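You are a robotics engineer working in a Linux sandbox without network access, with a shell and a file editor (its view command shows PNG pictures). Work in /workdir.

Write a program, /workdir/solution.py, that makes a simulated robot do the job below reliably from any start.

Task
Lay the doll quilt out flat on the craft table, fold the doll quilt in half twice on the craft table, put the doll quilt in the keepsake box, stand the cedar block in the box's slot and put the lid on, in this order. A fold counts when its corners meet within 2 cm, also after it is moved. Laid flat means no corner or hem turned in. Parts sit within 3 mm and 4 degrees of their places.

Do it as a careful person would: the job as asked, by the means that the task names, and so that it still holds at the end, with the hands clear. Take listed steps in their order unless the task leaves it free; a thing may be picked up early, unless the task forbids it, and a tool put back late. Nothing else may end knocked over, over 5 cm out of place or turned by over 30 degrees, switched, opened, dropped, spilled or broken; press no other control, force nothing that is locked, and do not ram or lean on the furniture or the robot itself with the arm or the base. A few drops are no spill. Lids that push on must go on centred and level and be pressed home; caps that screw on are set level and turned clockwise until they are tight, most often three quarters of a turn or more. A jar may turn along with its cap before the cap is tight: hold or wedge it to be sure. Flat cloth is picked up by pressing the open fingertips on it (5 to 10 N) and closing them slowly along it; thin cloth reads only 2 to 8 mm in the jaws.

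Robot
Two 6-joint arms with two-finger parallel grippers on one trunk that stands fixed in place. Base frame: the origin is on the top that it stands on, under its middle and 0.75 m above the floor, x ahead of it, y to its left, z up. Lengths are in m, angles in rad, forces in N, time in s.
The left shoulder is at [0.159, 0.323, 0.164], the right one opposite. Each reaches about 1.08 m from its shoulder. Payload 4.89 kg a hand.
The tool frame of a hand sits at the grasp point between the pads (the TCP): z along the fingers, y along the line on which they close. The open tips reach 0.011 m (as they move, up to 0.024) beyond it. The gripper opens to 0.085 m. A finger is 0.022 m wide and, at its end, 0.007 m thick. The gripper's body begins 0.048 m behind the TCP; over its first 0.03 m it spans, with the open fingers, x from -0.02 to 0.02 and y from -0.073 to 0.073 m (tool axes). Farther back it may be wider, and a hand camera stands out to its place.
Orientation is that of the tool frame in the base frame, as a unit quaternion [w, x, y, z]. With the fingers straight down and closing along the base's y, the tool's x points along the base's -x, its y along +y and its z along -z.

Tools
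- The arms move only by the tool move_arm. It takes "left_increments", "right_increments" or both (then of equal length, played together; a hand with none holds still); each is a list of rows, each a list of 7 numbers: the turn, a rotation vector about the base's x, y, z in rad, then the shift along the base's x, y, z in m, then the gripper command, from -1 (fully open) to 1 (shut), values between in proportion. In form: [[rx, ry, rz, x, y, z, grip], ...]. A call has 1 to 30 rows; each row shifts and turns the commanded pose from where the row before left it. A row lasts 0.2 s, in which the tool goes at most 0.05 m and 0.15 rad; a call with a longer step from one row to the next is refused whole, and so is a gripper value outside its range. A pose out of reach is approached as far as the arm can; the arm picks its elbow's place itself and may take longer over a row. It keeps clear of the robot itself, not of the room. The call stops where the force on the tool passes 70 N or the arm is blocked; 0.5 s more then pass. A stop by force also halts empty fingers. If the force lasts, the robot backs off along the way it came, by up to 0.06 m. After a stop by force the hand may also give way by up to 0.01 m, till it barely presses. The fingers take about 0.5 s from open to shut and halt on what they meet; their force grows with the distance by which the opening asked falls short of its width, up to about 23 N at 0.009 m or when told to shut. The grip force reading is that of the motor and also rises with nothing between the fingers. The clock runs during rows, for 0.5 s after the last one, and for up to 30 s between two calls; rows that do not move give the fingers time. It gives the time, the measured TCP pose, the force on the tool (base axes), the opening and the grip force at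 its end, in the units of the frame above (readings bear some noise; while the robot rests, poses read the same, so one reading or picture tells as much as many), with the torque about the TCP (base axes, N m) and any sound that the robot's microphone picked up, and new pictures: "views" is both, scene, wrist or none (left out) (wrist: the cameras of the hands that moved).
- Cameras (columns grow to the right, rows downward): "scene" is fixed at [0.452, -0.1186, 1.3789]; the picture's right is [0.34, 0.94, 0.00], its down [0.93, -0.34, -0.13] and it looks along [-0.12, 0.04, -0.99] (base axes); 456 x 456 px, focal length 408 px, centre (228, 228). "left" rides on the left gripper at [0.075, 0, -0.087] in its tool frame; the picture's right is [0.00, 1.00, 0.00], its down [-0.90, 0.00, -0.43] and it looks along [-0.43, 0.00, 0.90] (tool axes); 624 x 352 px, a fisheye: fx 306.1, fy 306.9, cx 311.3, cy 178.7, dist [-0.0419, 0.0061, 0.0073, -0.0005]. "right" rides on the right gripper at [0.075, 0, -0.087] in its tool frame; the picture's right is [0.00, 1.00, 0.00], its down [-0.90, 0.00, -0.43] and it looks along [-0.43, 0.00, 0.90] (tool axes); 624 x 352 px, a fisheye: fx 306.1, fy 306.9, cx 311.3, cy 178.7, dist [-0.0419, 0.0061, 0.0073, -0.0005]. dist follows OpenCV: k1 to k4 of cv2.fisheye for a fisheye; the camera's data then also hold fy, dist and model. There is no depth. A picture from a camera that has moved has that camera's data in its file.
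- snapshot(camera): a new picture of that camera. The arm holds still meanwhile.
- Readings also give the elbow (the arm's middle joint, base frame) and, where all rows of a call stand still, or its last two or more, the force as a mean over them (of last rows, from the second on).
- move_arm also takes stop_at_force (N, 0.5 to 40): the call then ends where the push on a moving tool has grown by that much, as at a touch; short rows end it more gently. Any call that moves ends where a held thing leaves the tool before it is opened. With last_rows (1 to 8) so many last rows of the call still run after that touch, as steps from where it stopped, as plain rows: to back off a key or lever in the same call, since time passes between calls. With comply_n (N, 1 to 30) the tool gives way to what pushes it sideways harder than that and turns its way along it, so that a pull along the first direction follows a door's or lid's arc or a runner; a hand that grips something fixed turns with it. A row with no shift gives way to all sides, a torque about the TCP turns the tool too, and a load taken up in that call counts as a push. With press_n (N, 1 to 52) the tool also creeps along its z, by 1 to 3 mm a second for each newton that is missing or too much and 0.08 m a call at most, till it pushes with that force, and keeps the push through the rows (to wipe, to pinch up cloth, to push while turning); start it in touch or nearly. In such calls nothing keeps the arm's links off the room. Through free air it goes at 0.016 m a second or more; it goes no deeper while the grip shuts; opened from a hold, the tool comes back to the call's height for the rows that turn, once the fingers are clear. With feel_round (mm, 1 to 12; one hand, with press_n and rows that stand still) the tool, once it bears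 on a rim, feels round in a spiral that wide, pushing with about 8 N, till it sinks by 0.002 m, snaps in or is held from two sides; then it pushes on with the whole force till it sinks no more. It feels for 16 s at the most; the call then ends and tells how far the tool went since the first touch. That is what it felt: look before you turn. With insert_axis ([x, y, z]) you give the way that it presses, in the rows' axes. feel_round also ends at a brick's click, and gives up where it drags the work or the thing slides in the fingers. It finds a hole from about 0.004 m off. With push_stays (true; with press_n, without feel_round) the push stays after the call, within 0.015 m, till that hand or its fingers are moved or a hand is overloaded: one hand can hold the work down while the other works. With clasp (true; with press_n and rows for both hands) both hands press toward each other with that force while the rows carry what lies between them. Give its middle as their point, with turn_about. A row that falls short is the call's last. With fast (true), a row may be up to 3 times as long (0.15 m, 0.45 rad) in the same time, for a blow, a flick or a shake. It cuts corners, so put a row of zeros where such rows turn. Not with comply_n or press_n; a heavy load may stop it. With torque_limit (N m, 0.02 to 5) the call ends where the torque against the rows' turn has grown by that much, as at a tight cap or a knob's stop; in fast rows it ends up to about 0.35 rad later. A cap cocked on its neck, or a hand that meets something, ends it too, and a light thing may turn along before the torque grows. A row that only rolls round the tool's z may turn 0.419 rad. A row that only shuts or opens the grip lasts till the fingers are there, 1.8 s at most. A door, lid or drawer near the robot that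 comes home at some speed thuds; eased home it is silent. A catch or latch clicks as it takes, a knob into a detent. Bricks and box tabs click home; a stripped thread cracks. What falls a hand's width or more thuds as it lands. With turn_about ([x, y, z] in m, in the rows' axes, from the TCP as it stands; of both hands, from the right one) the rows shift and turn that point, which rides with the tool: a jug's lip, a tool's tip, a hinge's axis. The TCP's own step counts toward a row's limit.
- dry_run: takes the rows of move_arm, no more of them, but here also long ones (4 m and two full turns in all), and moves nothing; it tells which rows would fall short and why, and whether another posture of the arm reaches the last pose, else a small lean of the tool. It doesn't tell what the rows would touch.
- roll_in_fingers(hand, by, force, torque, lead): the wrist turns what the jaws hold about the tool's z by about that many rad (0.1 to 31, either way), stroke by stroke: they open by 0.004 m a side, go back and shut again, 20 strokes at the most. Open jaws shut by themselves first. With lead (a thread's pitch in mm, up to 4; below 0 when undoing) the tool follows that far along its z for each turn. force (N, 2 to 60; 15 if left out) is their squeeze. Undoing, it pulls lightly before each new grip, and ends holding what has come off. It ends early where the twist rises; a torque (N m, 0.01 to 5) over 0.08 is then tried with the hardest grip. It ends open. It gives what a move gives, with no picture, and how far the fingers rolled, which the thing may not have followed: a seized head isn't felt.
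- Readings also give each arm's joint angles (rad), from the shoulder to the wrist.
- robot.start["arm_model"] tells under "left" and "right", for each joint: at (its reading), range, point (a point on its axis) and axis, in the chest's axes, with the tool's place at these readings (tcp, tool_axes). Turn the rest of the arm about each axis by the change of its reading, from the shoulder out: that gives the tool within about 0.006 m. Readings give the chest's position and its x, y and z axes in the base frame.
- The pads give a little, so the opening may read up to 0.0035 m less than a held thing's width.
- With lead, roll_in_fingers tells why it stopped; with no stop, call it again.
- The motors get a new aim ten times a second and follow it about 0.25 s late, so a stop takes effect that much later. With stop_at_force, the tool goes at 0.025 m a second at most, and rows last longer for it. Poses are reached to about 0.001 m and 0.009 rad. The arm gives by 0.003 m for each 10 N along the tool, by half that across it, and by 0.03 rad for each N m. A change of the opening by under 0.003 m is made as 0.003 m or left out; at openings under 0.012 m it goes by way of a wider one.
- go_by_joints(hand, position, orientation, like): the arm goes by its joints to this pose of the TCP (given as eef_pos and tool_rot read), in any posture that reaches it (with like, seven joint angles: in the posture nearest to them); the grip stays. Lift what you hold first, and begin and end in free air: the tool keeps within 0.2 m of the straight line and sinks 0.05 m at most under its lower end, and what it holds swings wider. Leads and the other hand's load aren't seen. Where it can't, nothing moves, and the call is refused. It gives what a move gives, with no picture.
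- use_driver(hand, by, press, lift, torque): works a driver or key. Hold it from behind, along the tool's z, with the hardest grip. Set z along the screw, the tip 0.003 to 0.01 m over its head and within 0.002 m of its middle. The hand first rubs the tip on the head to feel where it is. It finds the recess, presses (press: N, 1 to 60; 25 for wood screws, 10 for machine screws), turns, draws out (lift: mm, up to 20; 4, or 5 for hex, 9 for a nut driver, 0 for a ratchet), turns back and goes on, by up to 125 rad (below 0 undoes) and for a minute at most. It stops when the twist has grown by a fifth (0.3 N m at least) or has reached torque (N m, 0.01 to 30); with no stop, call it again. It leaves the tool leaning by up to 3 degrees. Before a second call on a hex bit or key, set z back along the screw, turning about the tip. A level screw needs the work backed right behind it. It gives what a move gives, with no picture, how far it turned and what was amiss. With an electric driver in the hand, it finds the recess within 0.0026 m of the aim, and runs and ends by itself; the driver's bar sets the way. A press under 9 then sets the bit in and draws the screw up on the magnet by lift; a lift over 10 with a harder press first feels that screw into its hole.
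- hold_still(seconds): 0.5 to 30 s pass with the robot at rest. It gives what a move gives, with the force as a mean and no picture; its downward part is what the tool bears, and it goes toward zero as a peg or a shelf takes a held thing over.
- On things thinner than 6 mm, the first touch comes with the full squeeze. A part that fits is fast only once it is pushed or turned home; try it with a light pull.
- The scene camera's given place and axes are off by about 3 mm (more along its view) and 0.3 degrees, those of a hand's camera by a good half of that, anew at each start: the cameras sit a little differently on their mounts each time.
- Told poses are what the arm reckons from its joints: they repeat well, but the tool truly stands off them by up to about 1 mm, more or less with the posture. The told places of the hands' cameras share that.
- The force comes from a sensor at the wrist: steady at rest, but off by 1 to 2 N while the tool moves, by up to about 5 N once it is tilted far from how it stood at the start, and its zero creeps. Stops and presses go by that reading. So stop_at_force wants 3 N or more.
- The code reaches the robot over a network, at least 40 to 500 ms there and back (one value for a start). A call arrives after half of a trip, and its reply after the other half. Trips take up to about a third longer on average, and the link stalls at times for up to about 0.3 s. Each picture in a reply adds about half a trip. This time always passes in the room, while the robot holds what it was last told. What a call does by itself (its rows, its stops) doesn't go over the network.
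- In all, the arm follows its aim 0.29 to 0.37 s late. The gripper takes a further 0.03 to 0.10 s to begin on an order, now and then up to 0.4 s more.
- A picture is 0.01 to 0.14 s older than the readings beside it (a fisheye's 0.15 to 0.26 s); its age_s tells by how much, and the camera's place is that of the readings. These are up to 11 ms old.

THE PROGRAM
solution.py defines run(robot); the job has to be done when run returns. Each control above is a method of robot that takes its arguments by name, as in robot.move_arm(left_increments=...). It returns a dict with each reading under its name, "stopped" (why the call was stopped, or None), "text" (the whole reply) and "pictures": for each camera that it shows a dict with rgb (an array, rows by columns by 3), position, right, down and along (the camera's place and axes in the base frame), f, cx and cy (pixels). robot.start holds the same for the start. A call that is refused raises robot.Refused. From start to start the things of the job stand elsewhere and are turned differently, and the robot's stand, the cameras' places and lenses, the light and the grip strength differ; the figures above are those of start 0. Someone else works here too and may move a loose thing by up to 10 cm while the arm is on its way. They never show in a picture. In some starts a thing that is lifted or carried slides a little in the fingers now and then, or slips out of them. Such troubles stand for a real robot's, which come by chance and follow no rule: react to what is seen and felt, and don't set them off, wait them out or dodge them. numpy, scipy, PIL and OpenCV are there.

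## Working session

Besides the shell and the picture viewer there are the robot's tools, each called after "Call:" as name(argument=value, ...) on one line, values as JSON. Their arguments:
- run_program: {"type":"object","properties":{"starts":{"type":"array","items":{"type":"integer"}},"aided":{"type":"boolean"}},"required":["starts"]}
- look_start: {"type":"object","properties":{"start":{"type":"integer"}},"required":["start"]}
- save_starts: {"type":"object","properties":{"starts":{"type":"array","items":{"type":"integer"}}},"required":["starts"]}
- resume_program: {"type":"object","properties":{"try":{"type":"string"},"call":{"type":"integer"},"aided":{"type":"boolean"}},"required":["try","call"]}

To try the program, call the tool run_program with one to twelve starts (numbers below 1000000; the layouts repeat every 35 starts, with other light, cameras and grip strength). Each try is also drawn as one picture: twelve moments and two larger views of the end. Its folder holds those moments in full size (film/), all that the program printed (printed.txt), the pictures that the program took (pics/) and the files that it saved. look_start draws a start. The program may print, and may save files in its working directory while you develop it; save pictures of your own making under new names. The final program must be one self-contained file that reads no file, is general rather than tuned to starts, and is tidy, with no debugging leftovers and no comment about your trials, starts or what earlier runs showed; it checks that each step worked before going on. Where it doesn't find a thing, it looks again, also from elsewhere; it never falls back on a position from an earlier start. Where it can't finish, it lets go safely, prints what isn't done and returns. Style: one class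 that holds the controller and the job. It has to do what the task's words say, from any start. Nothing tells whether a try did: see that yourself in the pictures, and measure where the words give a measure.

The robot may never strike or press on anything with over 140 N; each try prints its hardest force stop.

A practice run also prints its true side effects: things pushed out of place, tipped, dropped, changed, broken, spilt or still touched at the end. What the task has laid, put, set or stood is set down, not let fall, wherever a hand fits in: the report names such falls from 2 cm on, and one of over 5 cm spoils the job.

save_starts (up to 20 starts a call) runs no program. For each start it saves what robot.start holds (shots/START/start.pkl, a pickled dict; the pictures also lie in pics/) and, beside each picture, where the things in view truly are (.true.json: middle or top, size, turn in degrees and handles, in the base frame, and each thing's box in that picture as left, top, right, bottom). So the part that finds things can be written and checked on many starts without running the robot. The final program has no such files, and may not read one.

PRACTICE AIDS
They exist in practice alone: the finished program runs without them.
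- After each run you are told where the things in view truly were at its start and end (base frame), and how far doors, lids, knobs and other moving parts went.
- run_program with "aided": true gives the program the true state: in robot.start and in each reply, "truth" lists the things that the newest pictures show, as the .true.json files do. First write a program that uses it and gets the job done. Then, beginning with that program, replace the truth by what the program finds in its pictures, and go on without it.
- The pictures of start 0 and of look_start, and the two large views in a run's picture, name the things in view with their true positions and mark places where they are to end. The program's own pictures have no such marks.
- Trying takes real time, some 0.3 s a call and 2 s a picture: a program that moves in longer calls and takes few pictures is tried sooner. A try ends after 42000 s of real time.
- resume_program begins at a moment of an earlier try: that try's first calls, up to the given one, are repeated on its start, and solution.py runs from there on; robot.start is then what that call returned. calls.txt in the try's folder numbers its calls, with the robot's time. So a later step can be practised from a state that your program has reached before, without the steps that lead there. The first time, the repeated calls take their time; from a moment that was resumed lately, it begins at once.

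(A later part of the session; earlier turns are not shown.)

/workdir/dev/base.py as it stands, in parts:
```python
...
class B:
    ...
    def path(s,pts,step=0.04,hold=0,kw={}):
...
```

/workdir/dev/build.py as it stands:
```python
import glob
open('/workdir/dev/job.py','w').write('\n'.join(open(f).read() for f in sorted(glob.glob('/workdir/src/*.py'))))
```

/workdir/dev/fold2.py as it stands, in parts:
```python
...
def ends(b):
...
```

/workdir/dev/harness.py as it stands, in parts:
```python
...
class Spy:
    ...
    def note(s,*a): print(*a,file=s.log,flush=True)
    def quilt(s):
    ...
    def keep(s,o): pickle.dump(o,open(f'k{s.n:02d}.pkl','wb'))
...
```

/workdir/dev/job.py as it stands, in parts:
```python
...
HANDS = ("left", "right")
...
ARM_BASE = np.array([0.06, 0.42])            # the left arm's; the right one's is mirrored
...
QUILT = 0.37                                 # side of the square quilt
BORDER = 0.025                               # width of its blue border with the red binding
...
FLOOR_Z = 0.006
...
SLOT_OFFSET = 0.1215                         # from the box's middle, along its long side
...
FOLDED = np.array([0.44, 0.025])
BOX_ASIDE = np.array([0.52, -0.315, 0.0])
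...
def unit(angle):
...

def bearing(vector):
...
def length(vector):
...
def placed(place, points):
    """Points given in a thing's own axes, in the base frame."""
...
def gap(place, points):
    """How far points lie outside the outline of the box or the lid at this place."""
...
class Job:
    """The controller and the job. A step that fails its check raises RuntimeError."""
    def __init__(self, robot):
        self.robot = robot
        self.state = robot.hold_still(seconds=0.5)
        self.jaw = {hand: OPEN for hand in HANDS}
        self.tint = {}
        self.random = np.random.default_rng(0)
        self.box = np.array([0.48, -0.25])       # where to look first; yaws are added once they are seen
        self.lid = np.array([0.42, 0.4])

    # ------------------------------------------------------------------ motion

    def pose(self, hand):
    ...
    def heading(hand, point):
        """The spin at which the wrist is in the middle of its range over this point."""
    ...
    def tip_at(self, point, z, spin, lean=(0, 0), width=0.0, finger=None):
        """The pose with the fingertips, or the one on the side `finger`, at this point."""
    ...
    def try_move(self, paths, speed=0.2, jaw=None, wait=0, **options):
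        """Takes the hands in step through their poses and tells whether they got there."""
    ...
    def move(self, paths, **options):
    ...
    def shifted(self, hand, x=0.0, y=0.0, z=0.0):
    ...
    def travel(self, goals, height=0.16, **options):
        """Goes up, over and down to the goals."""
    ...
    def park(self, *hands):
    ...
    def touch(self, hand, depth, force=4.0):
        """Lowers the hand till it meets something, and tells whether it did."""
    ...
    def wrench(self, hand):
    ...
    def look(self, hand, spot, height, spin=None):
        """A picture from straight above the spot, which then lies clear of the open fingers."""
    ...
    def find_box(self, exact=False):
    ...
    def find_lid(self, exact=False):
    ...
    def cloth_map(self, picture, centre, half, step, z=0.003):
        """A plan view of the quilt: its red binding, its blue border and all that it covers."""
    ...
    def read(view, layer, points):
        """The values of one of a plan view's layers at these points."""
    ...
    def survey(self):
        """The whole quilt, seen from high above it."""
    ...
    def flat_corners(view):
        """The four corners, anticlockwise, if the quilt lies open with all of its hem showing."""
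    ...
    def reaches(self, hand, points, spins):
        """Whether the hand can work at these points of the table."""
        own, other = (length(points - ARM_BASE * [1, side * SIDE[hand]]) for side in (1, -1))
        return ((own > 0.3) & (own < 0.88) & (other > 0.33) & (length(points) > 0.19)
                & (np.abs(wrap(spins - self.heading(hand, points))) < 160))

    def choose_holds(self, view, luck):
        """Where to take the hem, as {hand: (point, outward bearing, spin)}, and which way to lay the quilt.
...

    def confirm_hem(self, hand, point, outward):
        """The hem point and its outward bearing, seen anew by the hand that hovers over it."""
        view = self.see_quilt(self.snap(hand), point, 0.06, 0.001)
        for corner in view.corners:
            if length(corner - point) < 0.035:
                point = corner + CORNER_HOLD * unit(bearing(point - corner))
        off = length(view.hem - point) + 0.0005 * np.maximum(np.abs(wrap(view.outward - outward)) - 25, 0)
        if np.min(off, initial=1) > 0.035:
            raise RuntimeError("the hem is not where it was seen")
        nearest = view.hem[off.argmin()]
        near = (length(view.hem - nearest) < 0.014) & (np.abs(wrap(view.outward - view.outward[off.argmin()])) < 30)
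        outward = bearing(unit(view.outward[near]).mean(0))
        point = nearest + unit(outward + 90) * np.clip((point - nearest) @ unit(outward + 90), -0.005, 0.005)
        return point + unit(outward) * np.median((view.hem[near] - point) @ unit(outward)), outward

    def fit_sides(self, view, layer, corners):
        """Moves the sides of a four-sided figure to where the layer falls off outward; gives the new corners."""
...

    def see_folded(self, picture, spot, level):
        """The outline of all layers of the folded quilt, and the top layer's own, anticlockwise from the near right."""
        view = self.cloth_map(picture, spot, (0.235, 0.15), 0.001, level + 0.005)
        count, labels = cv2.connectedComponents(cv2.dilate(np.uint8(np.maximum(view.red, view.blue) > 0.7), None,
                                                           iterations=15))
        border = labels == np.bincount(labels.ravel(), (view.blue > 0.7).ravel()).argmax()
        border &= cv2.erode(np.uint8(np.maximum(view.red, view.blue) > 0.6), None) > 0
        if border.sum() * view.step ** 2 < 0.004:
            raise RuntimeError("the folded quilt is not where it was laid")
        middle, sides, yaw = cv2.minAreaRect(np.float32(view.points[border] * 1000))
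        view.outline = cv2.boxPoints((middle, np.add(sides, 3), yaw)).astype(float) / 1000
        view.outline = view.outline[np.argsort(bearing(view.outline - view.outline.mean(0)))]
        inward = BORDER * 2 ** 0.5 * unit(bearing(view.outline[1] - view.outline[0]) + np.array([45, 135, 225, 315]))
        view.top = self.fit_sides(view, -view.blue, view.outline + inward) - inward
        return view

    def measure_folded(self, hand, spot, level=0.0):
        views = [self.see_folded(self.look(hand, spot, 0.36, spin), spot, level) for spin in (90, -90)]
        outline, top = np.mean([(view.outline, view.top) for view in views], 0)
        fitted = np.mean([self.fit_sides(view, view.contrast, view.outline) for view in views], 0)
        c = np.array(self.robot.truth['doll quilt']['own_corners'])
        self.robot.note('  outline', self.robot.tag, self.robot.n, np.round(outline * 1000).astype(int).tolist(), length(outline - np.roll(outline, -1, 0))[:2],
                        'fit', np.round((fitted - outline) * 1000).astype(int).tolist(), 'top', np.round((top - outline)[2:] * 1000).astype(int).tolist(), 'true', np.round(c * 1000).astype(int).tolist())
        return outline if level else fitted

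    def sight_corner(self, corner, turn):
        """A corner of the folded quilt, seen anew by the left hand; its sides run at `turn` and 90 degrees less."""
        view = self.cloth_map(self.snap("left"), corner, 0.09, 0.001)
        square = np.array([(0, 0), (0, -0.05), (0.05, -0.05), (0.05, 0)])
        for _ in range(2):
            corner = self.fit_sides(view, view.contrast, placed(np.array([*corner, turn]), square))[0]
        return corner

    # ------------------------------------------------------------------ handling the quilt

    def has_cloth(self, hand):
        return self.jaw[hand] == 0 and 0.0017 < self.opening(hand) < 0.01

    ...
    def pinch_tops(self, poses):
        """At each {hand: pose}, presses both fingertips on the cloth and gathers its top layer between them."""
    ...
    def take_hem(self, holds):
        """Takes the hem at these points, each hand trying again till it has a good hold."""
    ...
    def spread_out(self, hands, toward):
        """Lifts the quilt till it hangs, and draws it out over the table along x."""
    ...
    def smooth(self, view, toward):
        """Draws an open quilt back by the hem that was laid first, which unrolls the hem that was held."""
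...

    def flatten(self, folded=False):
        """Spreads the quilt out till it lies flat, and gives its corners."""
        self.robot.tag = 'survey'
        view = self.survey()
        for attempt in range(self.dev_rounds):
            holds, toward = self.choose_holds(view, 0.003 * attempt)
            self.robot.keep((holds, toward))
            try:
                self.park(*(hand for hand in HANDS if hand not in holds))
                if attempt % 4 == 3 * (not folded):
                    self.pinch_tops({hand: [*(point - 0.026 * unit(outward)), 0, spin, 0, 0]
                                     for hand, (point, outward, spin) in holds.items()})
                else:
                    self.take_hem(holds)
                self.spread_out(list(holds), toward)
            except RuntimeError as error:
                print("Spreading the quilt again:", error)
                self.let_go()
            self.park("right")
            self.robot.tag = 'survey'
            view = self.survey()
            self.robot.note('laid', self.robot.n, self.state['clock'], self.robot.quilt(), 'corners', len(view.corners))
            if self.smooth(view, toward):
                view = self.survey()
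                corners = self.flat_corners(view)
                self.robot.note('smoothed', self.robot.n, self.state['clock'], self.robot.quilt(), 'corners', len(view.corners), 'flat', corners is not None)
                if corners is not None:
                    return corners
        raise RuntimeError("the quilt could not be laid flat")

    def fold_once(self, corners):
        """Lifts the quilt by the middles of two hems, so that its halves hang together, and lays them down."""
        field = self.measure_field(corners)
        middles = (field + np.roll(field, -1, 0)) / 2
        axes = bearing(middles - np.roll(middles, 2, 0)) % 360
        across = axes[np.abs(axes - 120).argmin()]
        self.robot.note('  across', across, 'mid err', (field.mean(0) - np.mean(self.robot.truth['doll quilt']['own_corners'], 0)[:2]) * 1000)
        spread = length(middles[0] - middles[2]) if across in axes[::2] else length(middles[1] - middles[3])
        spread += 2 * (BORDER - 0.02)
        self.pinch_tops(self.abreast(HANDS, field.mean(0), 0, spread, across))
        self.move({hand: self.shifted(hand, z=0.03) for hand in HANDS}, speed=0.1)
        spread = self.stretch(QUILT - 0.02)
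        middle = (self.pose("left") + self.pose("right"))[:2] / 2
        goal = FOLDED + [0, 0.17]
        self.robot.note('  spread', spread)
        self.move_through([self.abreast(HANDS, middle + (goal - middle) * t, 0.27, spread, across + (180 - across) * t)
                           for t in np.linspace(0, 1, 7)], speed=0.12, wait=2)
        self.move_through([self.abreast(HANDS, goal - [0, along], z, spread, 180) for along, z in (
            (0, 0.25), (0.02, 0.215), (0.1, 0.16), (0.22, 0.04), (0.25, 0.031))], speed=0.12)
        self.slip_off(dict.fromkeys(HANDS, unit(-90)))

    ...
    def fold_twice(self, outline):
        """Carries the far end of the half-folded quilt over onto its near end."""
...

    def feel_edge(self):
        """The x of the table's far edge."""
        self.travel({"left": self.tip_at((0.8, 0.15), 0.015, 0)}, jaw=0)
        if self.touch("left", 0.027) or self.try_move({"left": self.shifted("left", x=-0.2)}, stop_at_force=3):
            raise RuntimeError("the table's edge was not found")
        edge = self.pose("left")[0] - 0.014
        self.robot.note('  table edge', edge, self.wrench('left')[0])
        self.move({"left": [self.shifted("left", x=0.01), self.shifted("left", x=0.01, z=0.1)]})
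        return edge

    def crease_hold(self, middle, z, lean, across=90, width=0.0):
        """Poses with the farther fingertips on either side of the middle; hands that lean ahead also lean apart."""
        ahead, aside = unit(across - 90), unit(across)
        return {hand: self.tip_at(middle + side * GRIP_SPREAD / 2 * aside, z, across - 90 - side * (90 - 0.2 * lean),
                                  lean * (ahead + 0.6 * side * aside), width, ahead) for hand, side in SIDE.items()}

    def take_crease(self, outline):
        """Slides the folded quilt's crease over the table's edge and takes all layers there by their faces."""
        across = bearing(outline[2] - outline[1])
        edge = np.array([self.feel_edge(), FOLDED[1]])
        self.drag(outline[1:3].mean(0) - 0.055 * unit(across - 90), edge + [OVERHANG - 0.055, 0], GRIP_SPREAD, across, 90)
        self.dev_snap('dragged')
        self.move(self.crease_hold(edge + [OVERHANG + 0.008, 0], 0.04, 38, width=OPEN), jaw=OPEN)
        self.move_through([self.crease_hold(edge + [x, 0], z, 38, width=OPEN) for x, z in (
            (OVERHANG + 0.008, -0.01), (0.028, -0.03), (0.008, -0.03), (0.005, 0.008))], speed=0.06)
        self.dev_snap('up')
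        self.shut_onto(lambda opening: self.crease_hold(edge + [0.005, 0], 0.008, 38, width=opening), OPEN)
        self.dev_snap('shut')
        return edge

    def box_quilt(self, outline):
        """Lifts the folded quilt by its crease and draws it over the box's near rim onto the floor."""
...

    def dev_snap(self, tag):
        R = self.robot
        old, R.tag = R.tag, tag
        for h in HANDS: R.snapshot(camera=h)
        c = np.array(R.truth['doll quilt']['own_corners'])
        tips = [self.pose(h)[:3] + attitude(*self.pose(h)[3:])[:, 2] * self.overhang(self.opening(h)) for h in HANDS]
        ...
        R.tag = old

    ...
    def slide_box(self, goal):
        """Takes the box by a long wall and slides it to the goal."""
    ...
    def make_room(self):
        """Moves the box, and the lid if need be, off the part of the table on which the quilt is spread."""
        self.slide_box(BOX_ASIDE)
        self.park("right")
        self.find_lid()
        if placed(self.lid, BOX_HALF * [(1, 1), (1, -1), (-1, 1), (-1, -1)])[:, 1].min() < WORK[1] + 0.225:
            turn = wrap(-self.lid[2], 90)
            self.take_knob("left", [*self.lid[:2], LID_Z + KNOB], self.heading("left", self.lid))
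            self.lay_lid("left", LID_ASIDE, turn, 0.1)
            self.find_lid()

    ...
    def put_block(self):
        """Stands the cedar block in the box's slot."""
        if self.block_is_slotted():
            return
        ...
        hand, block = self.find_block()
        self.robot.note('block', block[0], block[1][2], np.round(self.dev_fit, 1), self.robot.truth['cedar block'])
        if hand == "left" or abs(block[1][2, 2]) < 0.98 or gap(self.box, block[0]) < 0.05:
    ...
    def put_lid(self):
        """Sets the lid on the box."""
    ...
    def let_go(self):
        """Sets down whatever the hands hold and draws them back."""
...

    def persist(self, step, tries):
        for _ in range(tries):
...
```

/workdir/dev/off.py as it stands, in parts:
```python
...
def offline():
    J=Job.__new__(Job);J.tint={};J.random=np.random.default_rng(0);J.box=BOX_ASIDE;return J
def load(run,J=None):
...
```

```bash
cd /workdir && python - <<'E'
s=open('src/45_find_quilt.py').read()
a=s.index('    def see_folded(');b=s.index('    def sight_corner(')
s=s[:a]+'''    def see_folded(self, picture, spot, level):
        """The outline of all layers of the folded quilt and the top layer's own, anticlockwise from the near right."""
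        view = self.cloth_map(picture, spot, (0.235, 0.15), 0.001, level + 0.005)
        vivid = np.maximum(view.red, view.blue)
        _, labels = cv2.connectedComponents(cv2.dilate(np.uint8(vivid > 0.7), None, iterations=15))
        border = labels == np.bincount(labels.ravel(), (view.blue > 0.7).ravel()).argmax()
        border &= cv2.erode(np.uint8(vivid > 0.6), None) > 0
        if border.sum() * view.step ** 2 < 0.004:
            raise RuntimeError("the folded quilt is not where it was laid")
        middle, sides, yaw = cv2.minAreaRect(np.float32(view.points[border] * 1000))
        view.outline = cv2.boxPoints((middle, np.add(sides, 3), yaw)).astype(float) / 1000
        view.outline = view.outline[np.argsort(bearing(view.outline - view.outline.mean(0)))]
        inward = BORDER * 2 ** 0.5 * unit(bearing(view.outline[1] - view.outline[0]) + np.array([45, 135, 225, 315]))
        view.top = self.fit_sides(view, -view.blue, view.outline + inward) - inward
        return view

    def check_fold(self, hand, spot, folds, level=0.0):
        """The folded quilt's outline, once it is seen that its corners meet.

        Layers that do not lie on one another make the outline too large, stand out from under
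        the top one, or break the band of its border.
        """
        views = [self.see_folded(self.look(hand, spot, 0.36, spin), spot, level) for spin in (90, -90)]
        outline, top = np.mean([(view.outline, view.top) for view in views], 0)
        size = QUILT / np.array([folds, 2])
        excess = length(outline - np.roll(outline, -1, 0))[:2] - size
        bare = length(top - outline)[folds + 1:].max()
        band = np.vstack([np.linspace((0.016, -0.016), end, 100) for end in ((0.016, -0.15), (size[0] - 0.02, -0.016))])
        whole = min(self.read(view, view.blue, placed(np.array([*view.top[3], bearing(top[2] - top[3])]), band)).min()
                    for view in views)
        fitted = np.mean([self.fit_sides(view, view.contrast, view.outline) for view in views], 0)
        self.dev_fold(folds, outline, fitted, excess, bare, whole)
        if np.any(np.abs(excess) > 0.003 + 0.045 * size) or bare > 0.017 or whole < 0.5:
            raise RuntimeError("the quilt's corners do not meet")
        return outline if level else fitted

'''+s[b:]
s=s.replace('''    def confirm_hem(''','''    def choose_pinch(self, view):
        """Where to pinch a quilt that offers no hem, as {hand: pose}."""
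        score = cv2.GaussianBlur(view.blue + 0.3 * view.covered, (0, 0), 3) * self.random.uniform(0.8, 1, view.blue.shape)
        score *= np.abs(gap(self.box, view.points)) > 0.05
        hand = "left" if view.points[view.covered][:, 1].mean() > 0 else "right"
        score *= self.reaches(hand, view.points, self.heading(hand, view.points))
        if score.max() < 0.1:
            raise RuntimeError("the quilt is out of reach")
        point = view.points.reshape(-1, 2)[score.argmax()]
        return {hand: [*point, 0, self.heading(hand, point) + self.random.uniform(-90, 90), 0, 0]}

    def confirm_hem(''')
s=s.replace('''        return ((own > 0.3) & (own < 0.88) & (other > 0.33) & (length(points) > 0.19)
''','''        return ((own > 0.3) & (own < 0.88) & (other > 0.33) & (length(points) > 0.19) & (points[..., 0] < self.edge - 0.01)
''')
open('src/45_find_quilt.py','w').write(s)

s=open('src/50_quilt_steps.py').read()
a=s.index('    def flatten(');b=s.index('    def fold_once(')
s=s[:a]+'''    def flatten(self, folded):
        """Spreads the quilt out till it lies flat, and gives its corners."""
        self.robot.tag = 'survey'
        view = self.survey()
        for attempt in range(16):
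            holds, toward = self.choose_holds(view, 0.003 * min(attempt, 6))
            self.robot.keep((holds, toward))
            pinches = {} if holds else self.choose_pinch(view)
            # A pinch of the top layer alone parts layers that a hold on the hem would keep together.
            if holds and attempt % 4 == 3 * (not folded):
                pinches = {hand: [*(point - 0.026 * unit(outward)), 0, spin, 0, 0]
                           for hand, (point, outward, spin) in holds.items()}
            hands = list(holds or pinches)
            try:
                self.park(*(hand for hand in HANDS if hand not in hands))
                if pinches:
                    self.pinch_tops(pinches)
                else:
                    self.take_hem(holds)
                self.spread_out(hands, toward)
            except RuntimeError as error:
                print("Spreading the quilt again:", error)
                self.let_go()
            self.park("right")
            self.robot.tag = 'survey'
            view = self.survey()
            self.robot.note('laid', self.robot.n, self.state['clock'], self.robot.quilt(), 'corners', len(view.corners))
            if self.smooth(view, toward):
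                view = self.survey()
                corners = self.flat_corners(view)
                self.robot.note('smoothed', self.robot.n, self.state['clock'], self.robot.quilt(), 'corners', len(view.corners), 'flat', corners is not None)
                if corners is not None:
                    return corners
        raise RuntimeError("the quilt could not be laid flat")

'''+s[b:]
a=s.index('    def feel_edge(');b=s.index('    def crease_hold(')
s=s[:a]+'''    def feel_edge(self):
        """The x of the table's far edge."""
        self.travel({"left": self.tip_at((0.8, 0.1), 0.015, 0)}, jaw=0)
        if self.touch("left", 0.027) or self.try_move({"left": self.shifted("left", x=-0.2)}, stop_at_force=3):
            raise RuntimeError("the table's edge was not found")
        edge = self.pose("left")[0] - 0.0155
        self.robot.note('  table edge', edge, self.wrench('left')[0])
        self.move({"left": [self.shifted("left", x=0.01), self.shifted("left", x=0.01, z=0.1)]})
        return edge

'''+s[b:]
s=s.replace("edge = np.array([self.feel_edge(), FOLDED[1]])","edge = np.array([self.edge, FOLDED[1]])")
s=s.replace('''    def dev_snap(self, tag):
        R = self.robot
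        old, R.tag = R.tag, tag
        for h in HANDS: R.snapshot(camera=h)
''','''    def dev_fold(self, folds, outline, fitted, excess, bare, whole):
        R = self.robot
        if 'doll quilt' not in R.truth: return R.note('FOLD', R.tag, R.n, excess * 1000, round(bare * 1000), whole)
        c = np.array(R.truth['doll quilt']['own_corners'])
        d = c[np.argsort(c[:, 0])]
        t = length(d[::2] - d[1::2]).max() if folds == 1 else length(c[:, None] - c).max()
        c = c[np.argsort(c[:, 2])]
        R.note('FOLD', R.tag, R.n, self.state['clock'], 'true', round(t * 1000), 'excess', np.round(excess * 1000), 'bare', round(bare * 1000), 'whole %.2f' % whole, 'fit', np.round(fitted * 1000).astype(int).tolist(), 'corners', np.round((c - c[0] * [1, 1, 0] * (folds - 1)) * 1000).astype(int).tolist())

    def dev_snap(self, tag):
        R = self.robot
        if 'doll quilt' not in R.truth: return
        old, R.tag = R.tag, tag
        R.snapshot(camera='left')
        if tag in ('shut', 'down', 'off'): R.snapshot(camera='right')
''')
open('src/50_quilt_steps.py','w').write(s)

s=open('src/60_rigid_steps.py').read()
s=s.replace('''        self.slide_box(BOX_ASIDE)
        self.park("right")
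        self.find_lid()
''','''        self.slide_box(BOX_ASIDE)
        self.park("right")
        self.robot.tag = 'lid'
        self.find_lid()
''')
open('src/60_rigid_steps.py','w').write(s)

s=open('src/70_job.py').read()
a=s.index('    def persist(')
s=s[:a]+'''    def look_round(self):
        """Notes where the box belongs, as near to where it stands as the left hand reaches, and where the table ends."""
        self.park(*HANDS)
        self.find_box()
        offset = ARM_BASE - self.box[:2]
        self.home = self.box + [*unit(bearing(offset)) * max(length(offset) - 0.875, 0), 0]
        self.edge = self.feel_edge()
        self.park("left")

    def pack_quilt(self):
        """Lays the quilt flat, folds it twice and puts it in the box."""
        self.robot.tag = 'room'
        self.make_room()
        folded, self.folded = self.folded, False
        corners = self.flatten(folded)
        self.folded = True
        self.robot.tag = 'field'
        self.fold_once(corners)
        self.park("right")
        self.robot.tag = 'half'
        self.fold_twice(self.check_fold("left", FOLDED, 1))
        self.park("left")
        self.robot.tag = 'box'
        self.slide_box(BOX_ASIDE)
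        self.park("right")
        self.robot.tag = 'quarter'
        self.box_quilt(self.check_fold("left", FOLDED - [QUILT / 4, 0], 2))
        self.park("left")
        self.robot.tag = 'boxed'
        outline = self.check_fold("right", self.box[:2], 2, FLOOR_Z)
        if gap(self.box, outline).max() > 0 or np.max((outline - self.box[:2]) @ unit(self.box[2] + 90)) > SLOT_OFFSET - 0.012:
            raise RuntimeError("the quilt does not lie clear of the box's walls and slot")
        self.robot.tag = 'block'

    def close_box(self):
        """Slides the box back to where it stood and puts the lid on."""
        self.robot.tag = 'lid'
        self.slide_box(self.home)
        self.park("right")
        self.put_lid()
        self.park("left")

    def persist(self, step, tries):
        """Tries a step till its checks pass, and tells whether they did."""
        for _ in range(tries):
            try:
                step()
                return True
            except (RuntimeError, self.robot.Refused) as error:
                print("Failed:", error)
                self.robot.note('FAILED', self.robot.n, self.state['clock'], error)
                self.let_go()
        return False

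    def work(self):
        steps = [(self.look_round, 3, "finding the box and the table's edge"),
                 (self.pack_quilt, 6, "laying the quilt flat, folding it twice and putting it in the box"),
                 (self.put_block, 6, "standing the cedar block in the slot"),
                 (self.close_box, 6, "putting the lid on")]
        for done, (step, tries, _) in enumerate(steps):
            if not self.persist(step, tries):
                print("Not done:", "; ".join(name for _, _, name in steps[done:]))
                return
        print("Done.")
'''
open('src/70_job.py','w').write(s)
s=open('src/10_head.py').read()
s=s.replace('''        self.lid = np.array([0.42, 0.4])
''','''        self.lid = np.array([0.42, 0.4])
        self.home = self.edge = None
        self.folded = False
''')
open('src/10_head.py','w').write(s)
E
sed -i "s/self.robot.note('block', block\[0\], block\[1\]\[2\], np.round(self.dev_fit, 1), self.robot.truth\['cedar block'\])/self.robot.note('block', block[0], block[1][2], np.round(self.dev_fit, 1))/" src/60_rigid_steps.py
sed -i "s/self.robot.note('  across', across, 'mid err'.*/self.robot.note('  across', across)/" src/50_quilt_steps.py
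grep -n "truth" src/*.py | cut -c1-150
python dev/build.py && sed -i 's/J.box=BOX_ASIDE;return J/J.box=BOX_ASIDE;J.edge=0.735;return J/' dev/off.py
cat > solution.py <<'E'
import sys;sys.path.insert(0,'/workdir/dev')
from harness import *
@guarded
def run(robot):
    R=Spy(robot);J=Job(R);J.work()
    R.note('END',J.state['clock'],*[(k,R.truth[k]['centre'],R.truth[k]['yaw'],R.truth[k]['tilt']) for k in ('keepsake box','cedar block','keepsake box lid') if k in R.truth])
E
cp solution.py dev/full.py; python -m pyflakes dev/job.py 2>&1 | head
```

```text
src/50_quilt_steps.py:323:        if 'doll quilt' not in R.truth: return R.note('FOLD', R.tag, R.n, excess * 1000, round(bare * 1000), whole)
src/50_quilt_steps.py:324:        c = np.array(R.truth['doll quilt']['own_corners'])
src/50_quilt_steps.py:332:        if 'doll quilt' not in R.truth: return
src/50_quilt_steps.py:336:        c = np.array(R.truth['doll quilt']['own_corners'])
python3.13: No module named pyflakes
```

```bash
cd /workdir && python - <<'E'
s=open('src/70_job.py').read()
s=s.replace('''        self.make_room()
        folded, self.folded = self.folded, False
''','''        folded, self.folded = self.folded, False
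        if not folded:
            self.make_room()
''')
open('src/70_job.py','w').write(s)
E
python dev/build.py
```

```text
(no output)
```

Call:
run_program(starts=[0,1,3,4,5,6,8,9], aided=true)

```text
start 0: the program ran to its end; ended at 1001 s after 383 calls; force stops 0; side effects: none; picture: runs/092_start0/film.png
truly, at the start (base frame, m): doll quilt middle [0.434, 0.053, 0.027], its own corners [[0.446, 0.027, 0.001], [0.497, 0.159, 0.026], [0.468, 0.172, 0.025], [0.398, -0.046, 0.001]], 19% lying open; craft table top [0.34, 0.05, 0.0], turned 90.0 degrees; keepsake box top [0.542, -0.246, 0.006], turned 162.0 degrees; keepsake box middle [0.536, -0.264, 0.032], turned 162.0 degrees; cedar block middle [0.68, 0.33, 0.03], turned 50.0 degrees; keepsake box lid middle [0.406, 0.433, 0.022], turned 106.0 degrees
truly, at the end (base frame, m): craft table top [0.34, 0.05, 0.0], turned 90.0 degrees; keepsake box middle [0.526, -0.267, 0.032], turned 167.0 degrees; keepsake box lid middle [0.526, -0.267, 0.079], turned 167.0 degrees; cedar block board middle [0.668, 0.35, 0.004], turned 92.0 degrees
Done.

start 1: the program ran to its end; ended at 1608 s after 657 calls; force stops 0; side effects: none; picture: runs/092_start1/film.png
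truly, at the start (base frame, m): doll quilt middle [0.391, 0.134, 0.024], its own corners [[0.407, 0.106, 0.001], [0.487, 0.204, 0.023], [0.358, 0.219, 0.001], [0.285, 0.031, 0.002]], 23% lying open; craft table top [0.29, 0.1, 0.0], turned 90.0 degrees; keepsake box top [0.494, -0.281, 0.006], turned 90.0 degrees; keepsake box middle [0.475, -0.281, 0.032], turned 90.0 degrees; cedar block middle [0.635, 0.458, 0.03], turned 162.0 degrees; keepsake box lid middle [0.374, 0.485, 0.022], turned 79.0 degrees; cedar block board middle [0.622, 0.445, 0.004], turned 83.0 degrees
truly, at the end (base frame, m): craft table top [0.29, 0.1, 0.0], turned 90.0 degrees; keepsake box middle [0.48, -0.275, 0.032], turned 92.0 degrees; keepsake box lid middle [0.48, -0.275, 0.079], turned 92.0 degrees; cedar block board middle [0.622, 0.445, 0.004], turned 83.0 degrees
Failed: the quilt's corners do not meet
Spreading the quilt again: the cloth did not stay in the fingers
Done.

start 3: the program ran to its end; ended at 1681 s after 685 calls; force stops 0; side effects: none; picture: runs/092_start3/film.png
truly, at the start (base frame, m): doll quilt middle [0.472, 0.111, 0.021], its own corners [[0.483, 0.072, 0.001], [0.586, 0.184, 0.015], [0.457, 0.182, 0.001], [0.402, 0.031, 0.001]], 24% lying open; craft table top [0.29, 0.1, 0.0], turned 90.0 degrees; keepsake box top [0.468, -0.163, 0.006], turned 83.0 degrees; keepsake box middle [0.449, -0.161, 0.032], turned 83.0 degrees; cedar block middle [0.589, 0.359, 0.03], turned -57.0 degrees; keepsake box lid middle [0.353, 0.497, 0.022], turned -3.0 degrees
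truly, at the end (base frame, m): doll quilt middle [0.46, -0.164, 0.01], its own corners [[0.355, -0.233, 0.017], [0.357, -0.237, 0.015], [0.356, -0.232, 0.012], [0.358, -0.23, 0.007]], 26% lying open; craft table top [0.29, 0.1, 0.0], turned 90.0 degrees; keepsake box top [0.467, -0.157, 0.006], turned 82.0 degrees; keepsake box middle [0.448, -0.154, 0.032], turned 82.0 degrees; cedar block middle [0.328, -0.135, 0.028], turned 82.0 degrees; keepsake box lid middle [0.448, -0.155, 0.079], turned 82.0 degrees; cedar block board middle [0.618, 0.353, 0.004], turned 110.0 degrees
Failed: the quilt's corners do not meet
Spreading the quilt again: the cloth did not stay in the fingers
Done.

start 4: the program ran to its end; ended at 2100 s after 866 calls; force stops 1, the hardest at 70 N; side effects: none; picture: runs/092_start4/film.png
truly, at the start (base frame, m): doll quilt middle [0.426, 0.172, 0.023], its own corners [[0.439, 0.142, 0.001], [0.525, 0.251, 0.028], [0.43, 0.241, 0.001], [0.341, 0.105, 0.001]], 24% lying open; craft table top [0.29, 0.1, 0.0], turned 90.0 degrees; keepsake box top [0.484, -0.209, 0.006], turned 27.0 degrees; keepsake box middle [0.476, -0.192, 0.032], turned 27.0 degrees; cedar block middle [0.637, 0.455, 0.022], turned 170.0 degrees; keepsake box lid middle [0.362, 0.485, 0.022], turned 108.0 degrees
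truly, at the end (base frame, m): craft table top [0.29, 0.1, 0.0], turned 90.0 degrees; keepsake box middle [0.479, -0.192, 0.032], turned 25.0 degrees; keepsake box lid middle [0.478, -0.192, 0.079], turned 25.0 degrees; cedar block board middle [0.61, 0.368, 0.004], turned 83.0 degrees
Failed: the quilt's end is not in the fingers
Failed: the quilt's corners do not meet
Spreading the quilt again: the cloth did not stay in the fingers
Done.

start 5: the program ran to its end; ended at 771 s after 344 calls; force stops 0; side effects: none; picture: runs/092_start5/film.png
truly, at the start (base frame, m): doll quilt middle [0.434, 0.038, 0.021], its own corners [[0.457, 0.002, 0.001], [0.529, 0.072, 0.007], [0.4, 0.123, 0.001], [0.378, -0.073, 0.001]], 27% lying open; craft table top [0.34, 0.05, 0.0], turned 90.0 degrees; keepsake box top [0.531, -0.305, 0.006], turned -18.0 degrees; keepsake box middle [0.537, -0.287, 0.032], turned -18.0 degrees; cedar block middle [0.697, 0.412, 0.022], turned 157.0 degrees; keepsake box lid middle [0.422, 0.441, 0.022], turned -119.0 degrees; cedar block board middle [0.677, 0.325, 0.004], turned 96.0 degrees
truly, at the end (base frame, m): doll quilt middle [0.512, -0.329, 0.01], its own corners [[0.424, -0.233, 0.009], [0.437, -0.238, 0.007], [0.434, -0.238, 0.008], [0.42, -0.238, 0.009]], 25% lying open; craft table top [0.34, 0.05, 0.0], turned 90.0 degrees; keepsake box top [0.519, -0.333, 0.006], turned -2.0 degrees; keepsake box middle [0.52, -0.314, 0.032], turned -2.0 degrees; cedar block middle [0.458, 0.078, 0.022], turned 90.0 degrees; keepsake box lid middle [0.33, 0.55, 0.022], turned -90.0 degrees; cedar block board middle [0.677, 0.325, 0.004], turned 96.0 degrees
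Failed: the cedar block does not stand where it was set down
Failed: stopped in row 12 (right hand): the held thing left the tool; the commanded pose is now the measured one
Failed: a hand did not reach its pose
EXC RuntimeError('a hand did not reach its pose') ['persist:1294', 'let_go:1240', 'park:186', 'travel:180', 'move:169']

start 6: the program ran to its end; ended at 429 s after 173 calls; force stops 0; side effects: none; picture: runs/092_start6/film.png
truly, at the start (base frame, m): doll quilt middle [0.513, 0.026, 0.021], its own corners [[0.524, -0.013, 0.001], [0.612, 0.051, 0.006], [0.565, 0.143, 0.001], [0.413, -0.085, 0.013]], 30% lying open; craft table top [0.34, 0.05, 0.0], turned 90.0 degrees; keepsake box top [0.505, -0.27, 0.006], turned -7.0 degrees; keepsake box middle [0.507, -0.251, 0.032], turned -7.0 degrees; cedar block middle [0.693, 0.288, 0.027], turned 126.0 degrees; keepsake box lid middle [0.428, 0.441, 0.022], turned 105.0 degrees
truly, at the end (base frame, m): doll quilt middle [0.676, 0.028, 0.003], its own corners [[0.579, 0.111, 0.004], [0.591, 0.12, 0.003], [0.587, 0.119, 0.001], [0.597, 0.117, 0.006]], 26% lying open; craft table top [0.34, 0.05, 0.0], turned 90.0 degrees; keepsake box middle [0.52, -0.311, 0.032], turned -1.0 degrees; cedar block middle [0.693, 0.288, 0.027], turned 126.0 degrees; keepsake box lid middle [0.331, 0.551, 0.022], turned 90.0 degrees; cedar block board middle [0.668, 0.349, 0.004], turned 94.0 degrees
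Failed: the quilt's end is not in the fingers
EXC RuntimeError('a hand did not reach its pose') ['persist:1294', 'let_go:1240', 'park:186', 'travel:180', 'move:169']

start 8: the program ran to its end; ended at 975 s after 368 calls; force stops 0; side effects: none; picture: runs/092_start8/film.png
truly, at the start (base frame, m): doll quilt middle [0.43, 0.161, 0.02], its own corners [[0.446, 0.118, 0.001], [0.535, 0.195, 0.006], [0.425, 0.239, 0.001], [0.339, 0.061, 0.001]], 28% lying open; craft table top [0.29, 0.1, 0.0], turned 90.0 degrees; keepsake box top [0.52, -0.154, 0.006], turned 87.0 degrees; keepsake box middle [0.501, -0.153, 0.032], turned 87.0 degrees; cedar block middle [0.643, 0.44, 0.03], turned -171.0 degrees; keepsake box lid middle [0.377, 0.486, 0.022], turned 75.0 degrees
truly, at the end (base frame, m): doll quilt middle [0.516, -0.162, 0.01], its own corners [[0.42, -0.239, 0.012], [0.42, -0.236, 0.007], [0.417, -0.243, 0.017], [0.42, -0.246, 0.013]], 26% lying open; craft table top [0.29, 0.1, 0.0], turned 90.0 degrees; keepsake box middle [0.51, -0.151, 0.032], turned 85.0 degrees; keepsake box lid middle [0.51, -0.151, 0.079], turned 85.0 degrees; cedar block board middle [0.625, 0.412, 0.004], turned 82.0 degrees
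Done.

start 9: the program ran to its end; ended at 1663 s after 697 calls; force stops 1, the hardest at 70 N; side effects: none; picture: runs/092_start9/film.png
truly, at the start (base frame, m): doll quilt middle [0.437, 0.103, 0.024], its own corners [[0.453, 0.07, 0.001], [0.539, 0.187, 0.025], [0.407, 0.212, 0.001], [0.372, -0.002, 0.001]], 24% lying open; craft table top [0.29, 0.1, 0.0], turned 90.0 degrees; keepsake box top [0.463, -0.27, 0.006], turned 171.0 degrees; keepsake box middle [0.46, -0.289, 0.032], turned 171.0 degrees; cedar block middle [0.608, 0.388, 0.03], turned -30.0 degrees; keepsake box lid middle [0.389, 0.469, 0.022], turned 164.0 degrees; cedar block board middle [0.61, 0.42, 0.004], turned 96.0 degrees
truly, at the end (base frame, m): doll quilt middle [0.462, -0.263, 0.01], its own corners [[0.387, -0.157, 0.014], [0.397, -0.164, 0.007], [0.392, -0.163, 0.009], [0.385, -0.161, 0.01]], 26% lying open; craft table top [0.29, 0.1, 0.0], turned 90.0 degrees; keepsake box top [0.465, -0.271, 0.006], turned 173.0 degrees; keepsake box middle [0.463, -0.29, 0.032], turned 173.0 degrees; cedar block middle [0.448, -0.411, 0.028], turned 173.0 degrees; keepsake box lid middle [0.462, -0.29, 0.079], turned 173.0 degrees; cedar block board middle [0.61, 0.42, 0.004], turned 96.0 degrees
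Failed: the quilt's end is not in the fingers
Spreading the quilt again: the cloth did not stay in the fingers
Failed: the folded quilt is not where it was laid
Done.
```

```bash
cd /workdir; for s in 0 1 3 4 5 6 8 9; do echo "== $s"; grep -E "^FOLD|^FAILED|^END|^laid|^smoothed|stopped|table edge|!" runs/092_start$s/log.txt | sed -E "s/fit \[\[.*\]\] corners/c/; s/corners ([0-9])/c\1/; s/, /,/g" | cut -c1-190 | awk '/^laid|^smoothed/{printf "%s%s%s%s ",substr($1,1,1),$4,$5,($7=="True"?"F":"");n=1;next}{if(n)print "";n=0;print}'; done
```

```text
== 0
  table edge 0.7352000000000001 [2.4 0.2 0.2]
l(0.34,0.061)c2 l(0.73,0.027)c2 l(0.98,0.018)c3 s(0.98,0.007)c4F 
FOLD half 22 491.4 true 6 excess [13.  3.] bare 8 whole 0.93 c [[253,108,1],[625,113,1],[629,109,1],[253,111,2]]
FOLD quarter 35 588.1 true 13 excess [11.  1.] bare 11 whole 0.93 c [[0,0,1],[-1,4,2],[-3,4,5],[-11,-3,6]]
FOLD boxed 47 671.3 true 13 excess [6. 2.] bare 8 whole 0.89 c [[0,0,7],[-7,-5,7],[-12,-4,9],[-7,-4,11]]
END 1000.5 ('keepsake box',[0.526,-0.267,0.032],167.0,0) ('cedar block',[0.499,-0.386,0.028],-13.0,0) ('keepsake box lid',[0.526,-0.267,0.079],167.0,0)
== 1
  table edge 0.6853 [ 1.4  0.3 -0.1]
l(0.34,0.056)c4 l(0.66,0.03)c2 l(0.72,0.027)c1 l(0.89,0.036)c2 l(0.96,0.02)c2 s(0.99,0.011)c4F 
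FOLD half 25 544.9 true 14 excess [14. -1.] bare 14 whole 0.00 c [[236,99,1],[613,113,1],[250,102,2],[624,112,6]]
FAILED 25 544.9 the quilt's corners do not meet
l(0.49,0.021)c1 l(0.49,0.032)c2 l(0.46,0.052)c0 l(0.48,0.051)c0 l(0.75,0.031)c2 l(0.94,0.033)c3 s(0.96,0.033)c3 l(1.0,0.016)c3 s(1.0,0.016)c4F 
FOLD half 51 1148.1 true 7 excess [14.  3.] bare 9 whole 0.94 c [[255,106,1],[626,107,1],[624,114,1],[253,111,1]]
FOLD quarter 64 1240.4 true 17 excess [8. 2.] bare 13 whole 0.92 c [[0,0,1],[-13,-2,2],[-4,6,3],[-2,5,13]]
FOLD boxed 76 1310.5 true 17 excess [9. 4.] bare 10 whole 0.88 c [[0,0,7],[-16,0,7],[-10,-2,7],[-7,1,21]]
   stopped 90 block stopped in row 2 (right hand): it sank and bears again,or is held from two sides; the commanded pose is now the measure
END 1608.3 ('keepsake box',[0.48,-0.275,0.032],92.0,0) ('cedar block',[0.358,-0.28,0.028],-88.0,0) ('keepsake box lid',[0.48,-0.275,0.079],92.0,0)
== 3
  table edge 0.6856 [ 1.2 -0.1 -0.1]
l(0.5,0.044)c0 l(0.87,0.025)c2 l(0.98,0.018)c3 s(1.0,0.011)c4F 
FOLD half 21 406.5 true 7 excess [18.  0.] bare 11 whole 0.91 c [[249,106,1],[244,105,2],[627,109,3],[621,113,4]]
FOLD quarter 34 500.2 true 14 excess [9. 4.] bare 11 whole 0.91 c [[0,0,1],[-5,-1,2],[-9,-11,3],[-4,-4,4]]
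FOLD boxed 46 576.3 true 78 excess [6. 0.] bare 4 whole 0.00 c [[0,0,7],[-13,-8,9],[-5,-1,9],[64,-2,22]]
FAILED 46 576.3 the quilt's corners do not meet
l(0.25,0.044)c2 l(0.38,0.048)c1 l(0.88,0.022)c3 s(0.91,0.021)c3 l(0.97,0.019)c2 l(0.92,0.019)c2 s(0.98,0.019)c2 l(0.98,0.019)c2 l(1.0,0.022)c3 s(1.0,0.011)c4F 
FOLD half 75 1230.2 true 12 excess [15.  2.] bare 9 whole 0.91 c [[628,107,1],[622,113,1],[252,108,1],[251,111,13]]
FOLD quarter 88 1331.2 true 11 excess [5. 0.] bare 8 whole 0.91 c [[0,0,1],[-8,-2,9],[-1,4,10],[-3,2,11]]
FOLD boxed 100 1407.4 true 11 excess [5. 3.] bare 5 whole 0.91 c [[0,0,7],[-3,2,12],[-7,0,15],[-4,4,17]]
END 1681.0 ('keepsake box',[0.448,-0.154,0.032],82.0,0) ('cedar block',[0.328,-0.135,0.028],82.0,0) ('keepsake box lid',[0.448,-0.155,0.079],82.0,0)
== 4
  table edge 0.6849000000000001 [ 0.5 -0.4  0.3]
l(0.42,0.038)c1 
   stopped 11 close stopped in row 1 (right hand): the held thing left the tool; the commanded pose is now the measured one
l(0.4,0.041)c1 l(0.67,0.039)c1 l(0.87,0.036)c3 s(0.92,0.034)c3 
   stopped 19 close stopped in row 5 (right hand): the force on the tool passed its limit at 70 N (the readings are from after the stop); th
l(1.0,0.008)c4 s(0.98,0.006)c4F 
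FOLD half 25 538.5 true 10 excess [17.  4.] bare 9 whole 0.94 c [[627,116,1],[253,108,1],[623,107,1],[255,114,2]]
FOLD quarter 38 629.2 true 15 excess [7. 5.] bare 13 whole 0.93 c [[0,0,1],[1,6,2],[-6,0,8],[6,7,13]]
FAILED 40 656.9 the quilt's end is not in the fingers
l(0.53,0.025)c2 l(0.95,0.019)c2 s(0.99,0.011)c3 l(0.99,0.013)c3 s(1.0,0.011)c4F 
FOLD half 54 1004.8 true 6 excess [9. 3.] bare 6 whole 0.93 c [[609,124,1],[614,126,2],[240,107,7],[245,110,7]]
FOLD quarter 67 1091.8 true 29 excess [15.  2.] bare 17 whole 0.00 c [[0,0,1],[4,5,4],[-14,-14,16],[1,2,17]]
FAILED 67 1091.8 the quilt's corners do not meet
l(0.25,0.024)c1 l(0.24,0.048)c0 l(0.33,0.034)c0 l(0.34,0.043)c1 l(0.34,0.04)c0 l(0.45,0.053)c1 l(0.97,0.018)c1 l(0.99,0.016)c3 s(0.99,0.011)c4F 
FOLD half 91 1676.6 true 30 excess [18.  4.] bare 10 whole 0.94 c [[625,110,4],[618,108,7],[254,108,9],[266,81,13]]
FOLD quarter 104 1765.7 true 32 excess [8. 3.] bare 10 whole 0.93 c [[0,0,1],[19,-22,3],[-10,-9,6],[-3,-2,12]]
FOLD boxed 116 1834.0 true 29 excess [4. 1.] bare 6 whole 0.91 c [[0,0,7],[17,-19,9],[-7,-4,9],[-3,1,16]]
   stopped 130 block stopped in row 2 (right hand): it sank and bears again,or is held from two sides; the commanded pose is now the measure
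END 2100.2 ('keepsake box',[0.479,-0.192,0.032],25.0,0) ('cedar block',[0.426,-0.082,0.028],-155.0,0) ('keepsake box lid',[0.478,-0.192,0.079],25.0,0)
== 5
  table edge 0.7361000000000001 [ 1.8 -0.3 -0.2]
l(0.63,0.03)c2 l(0.98,0.019)c2 s(0.99,0.013)c4F 
FOLD half 17 338.8 true 10 excess [17.  4.] bare 8 whole 0.92 c [[633,108,1],[260,111,1],[254,113,1],[626,111,8]]
FOLD quarter 30 433.7 true 17 excess [8. 6.] bare 8 whole 0.92 c [[0,0,1],[-6,0,2],[-12,6,4],[-17,0,4]]
FOLD boxed 42 502.4 true 17 excess [7. 4.] bare 6 whole 0.90 c [[0,0,7],[-3,0,8],[-13,5,9],[-17,0,9]]
FAILED 53 586.5 the cedar block does not stand where it was set down
   ! 64 block heard: thud
   stopped 64 block stopped in row 12 (right hand): the held thing left the tool; the commanded pose is now the measured one
FAILED 64 681.3 stopped in row 12 (right hand): the held thing left the tool; the commanded pose is now the measured one
   ! 72 block right hand out of reach,approached as far as the arm can: row 4 (row 4: joint 3 at its end (1 is at the shoulder); short by 0.009 m and 0.0 rad)
   ! 72 block right hand out of reach,approached as far as the arm can: row 2 (row 2: joint 3 at its end (1 is at the shoulder); short by 0.038 m and 0.0 rad)
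FAILED 72 765.8 a hand did not reach its pose
   ! 72 block right hand out of reach,approached as far as the arm can: row 2 (row 2: joint 3 at its end (1 is at the shoulder); short by 0.008 m and 0.0 rad)
   ! 72 block right hand out of reach,approached as far as the arm can: row 1 (row 1: joint 3 at its end (1 is at the shoulder); short by 0.011 m and 0.0 rad)
== 6
  table edge 0.7354 [ 1.8 -0.1  0.2]
l(0.95,0.02)c3 s(0.99,0.007)c4F 
FOLD half 15 294.2 true 8 excess [7. 3.] bare 9 whole 0.92 c [[625,108,1],[255,112,1],[258,113,3],[629,115,3]]
FOLD quarter 28 388.3 true 18 excess [6. 2.] bare 16 whole 0.89 c [[0,0,1],[4,1,3],[-8,-9,4],[8,-1,7]]
FAILED 30 419.9 the quilt's end is not in the fingers
   ! 30 quarter right hand out of reach,approached as far as the arm can: row 7 (row 7: joint 3 at its end (1 is at the shoulder); short by 0.01 m and 0.0 rad)
   ! 30 quarter right hand out of reach,approached as far as the arm can: row 1 (row 1: joint 3 at its end (1 is at the shoulder); short by 0.02 m and 0.0 rad)
== 8
  table edge 0.6855 [1.8 0.1 0.5]
l(0.83,0.031)c2 l(0.97,0.019)c2 s(1.0,0.019)c3 l(0.99,0.019)c3 s(1.0,0.009)c4F 
FOLD half 23 487.2 true 10 excess [16.  4.] bare 9 whole 0.88 c [[253,107,1],[630,107,1],[622,113,1],[252,112,8]]
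FOLD quarter 36 592.5 true 16 excess [7. 9.] bare 10 whole 0.88 c [[0,0,1],[-2,5,6],[-3,6,8],[2,10,13]]
FOLD boxed 48 672.2 true 13 excess [6. 3.] bare 7 whole 0.90 c [[0,0,7],[-3,0,12],[-11,-2,13],[-8,2,17]]
END 974.9 ('keepsake box',[0.51,-0.151,0.032],85.0,0) ('cedar block',[0.389,-0.14,0.028],-95.0,0) ('keepsake box lid',[0.51,-0.151,0.079],85.0,0)
== 9
  table edge 0.6855 [ 1.4 -0.2  0.2]
l(0.53,0.038)c2 l(0.97,0.02)c3 s(0.99,0.009)c4 l(0.98,0.01)c3 s(1.0,0.008)c4F 
FOLD half 21 419.1 true 14 excess [13.  1.] bare 8 whole 0.91 c [[258,109,1],[254,112,2],[619,112,3],[631,107,7]]
FAILED 23 455.6 the quilt's end is not in the fingers
l(0.49,0.028)c4 l(0.54,0.028)c2 l(0.45,0.033)c1 l(0.75,0.032)c3 l(0.96,0.013)c4 s(0.98,0.01)c4F 
   stopped 39 field stopped in row 1 (right hand): the held thing left the tool; the commanded pose is now the measured one
FAILED 40 886.8 the folded quilt is not where it was laid
l(0.71,0.039)c2 l(0.99,0.011)c4 s(0.99,0.011)c4 
   stopped 49 close stopped in row 7 (left hand): the force on the tool passed its limit at 70 N (the readings are from after the stop); the
l(0.97,0.016)c3 s(1.0,0.009)c4F 
FOLD half 55 1235.5 true 12 excess [16.  3.] bare 9 whole 0.91 c [[632,108,1],[255,107,1],[622,113,6],[251,112,7]]
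FOLD quarter 68 1327.0 true 10 excess [6. 5.] bare 7 whole 0.92 c [[0,0,1],[-5,4,5],[-8,2,5],[-6,6,7]]
FOLD boxed 80 1398.8 true 14 excess [7. 6.] bare 5 whole 0.91 c [[0,0,7],[-5,0,9],[-12,1,10],[-11,6,13]]
   stopped 94 block stopped in row 2 (right hand): it sank and bears again,or is held from two sides; the commanded pose is now the measure
END 1662.5 ('keepsake box',[0.463,-0.29,0.032],173.0,0) ('cedar block',[0.448,-0.411,0.028],173.0,0) ('keepsake box lid',[0.462,-0.29,0.079],173.0,0)
```

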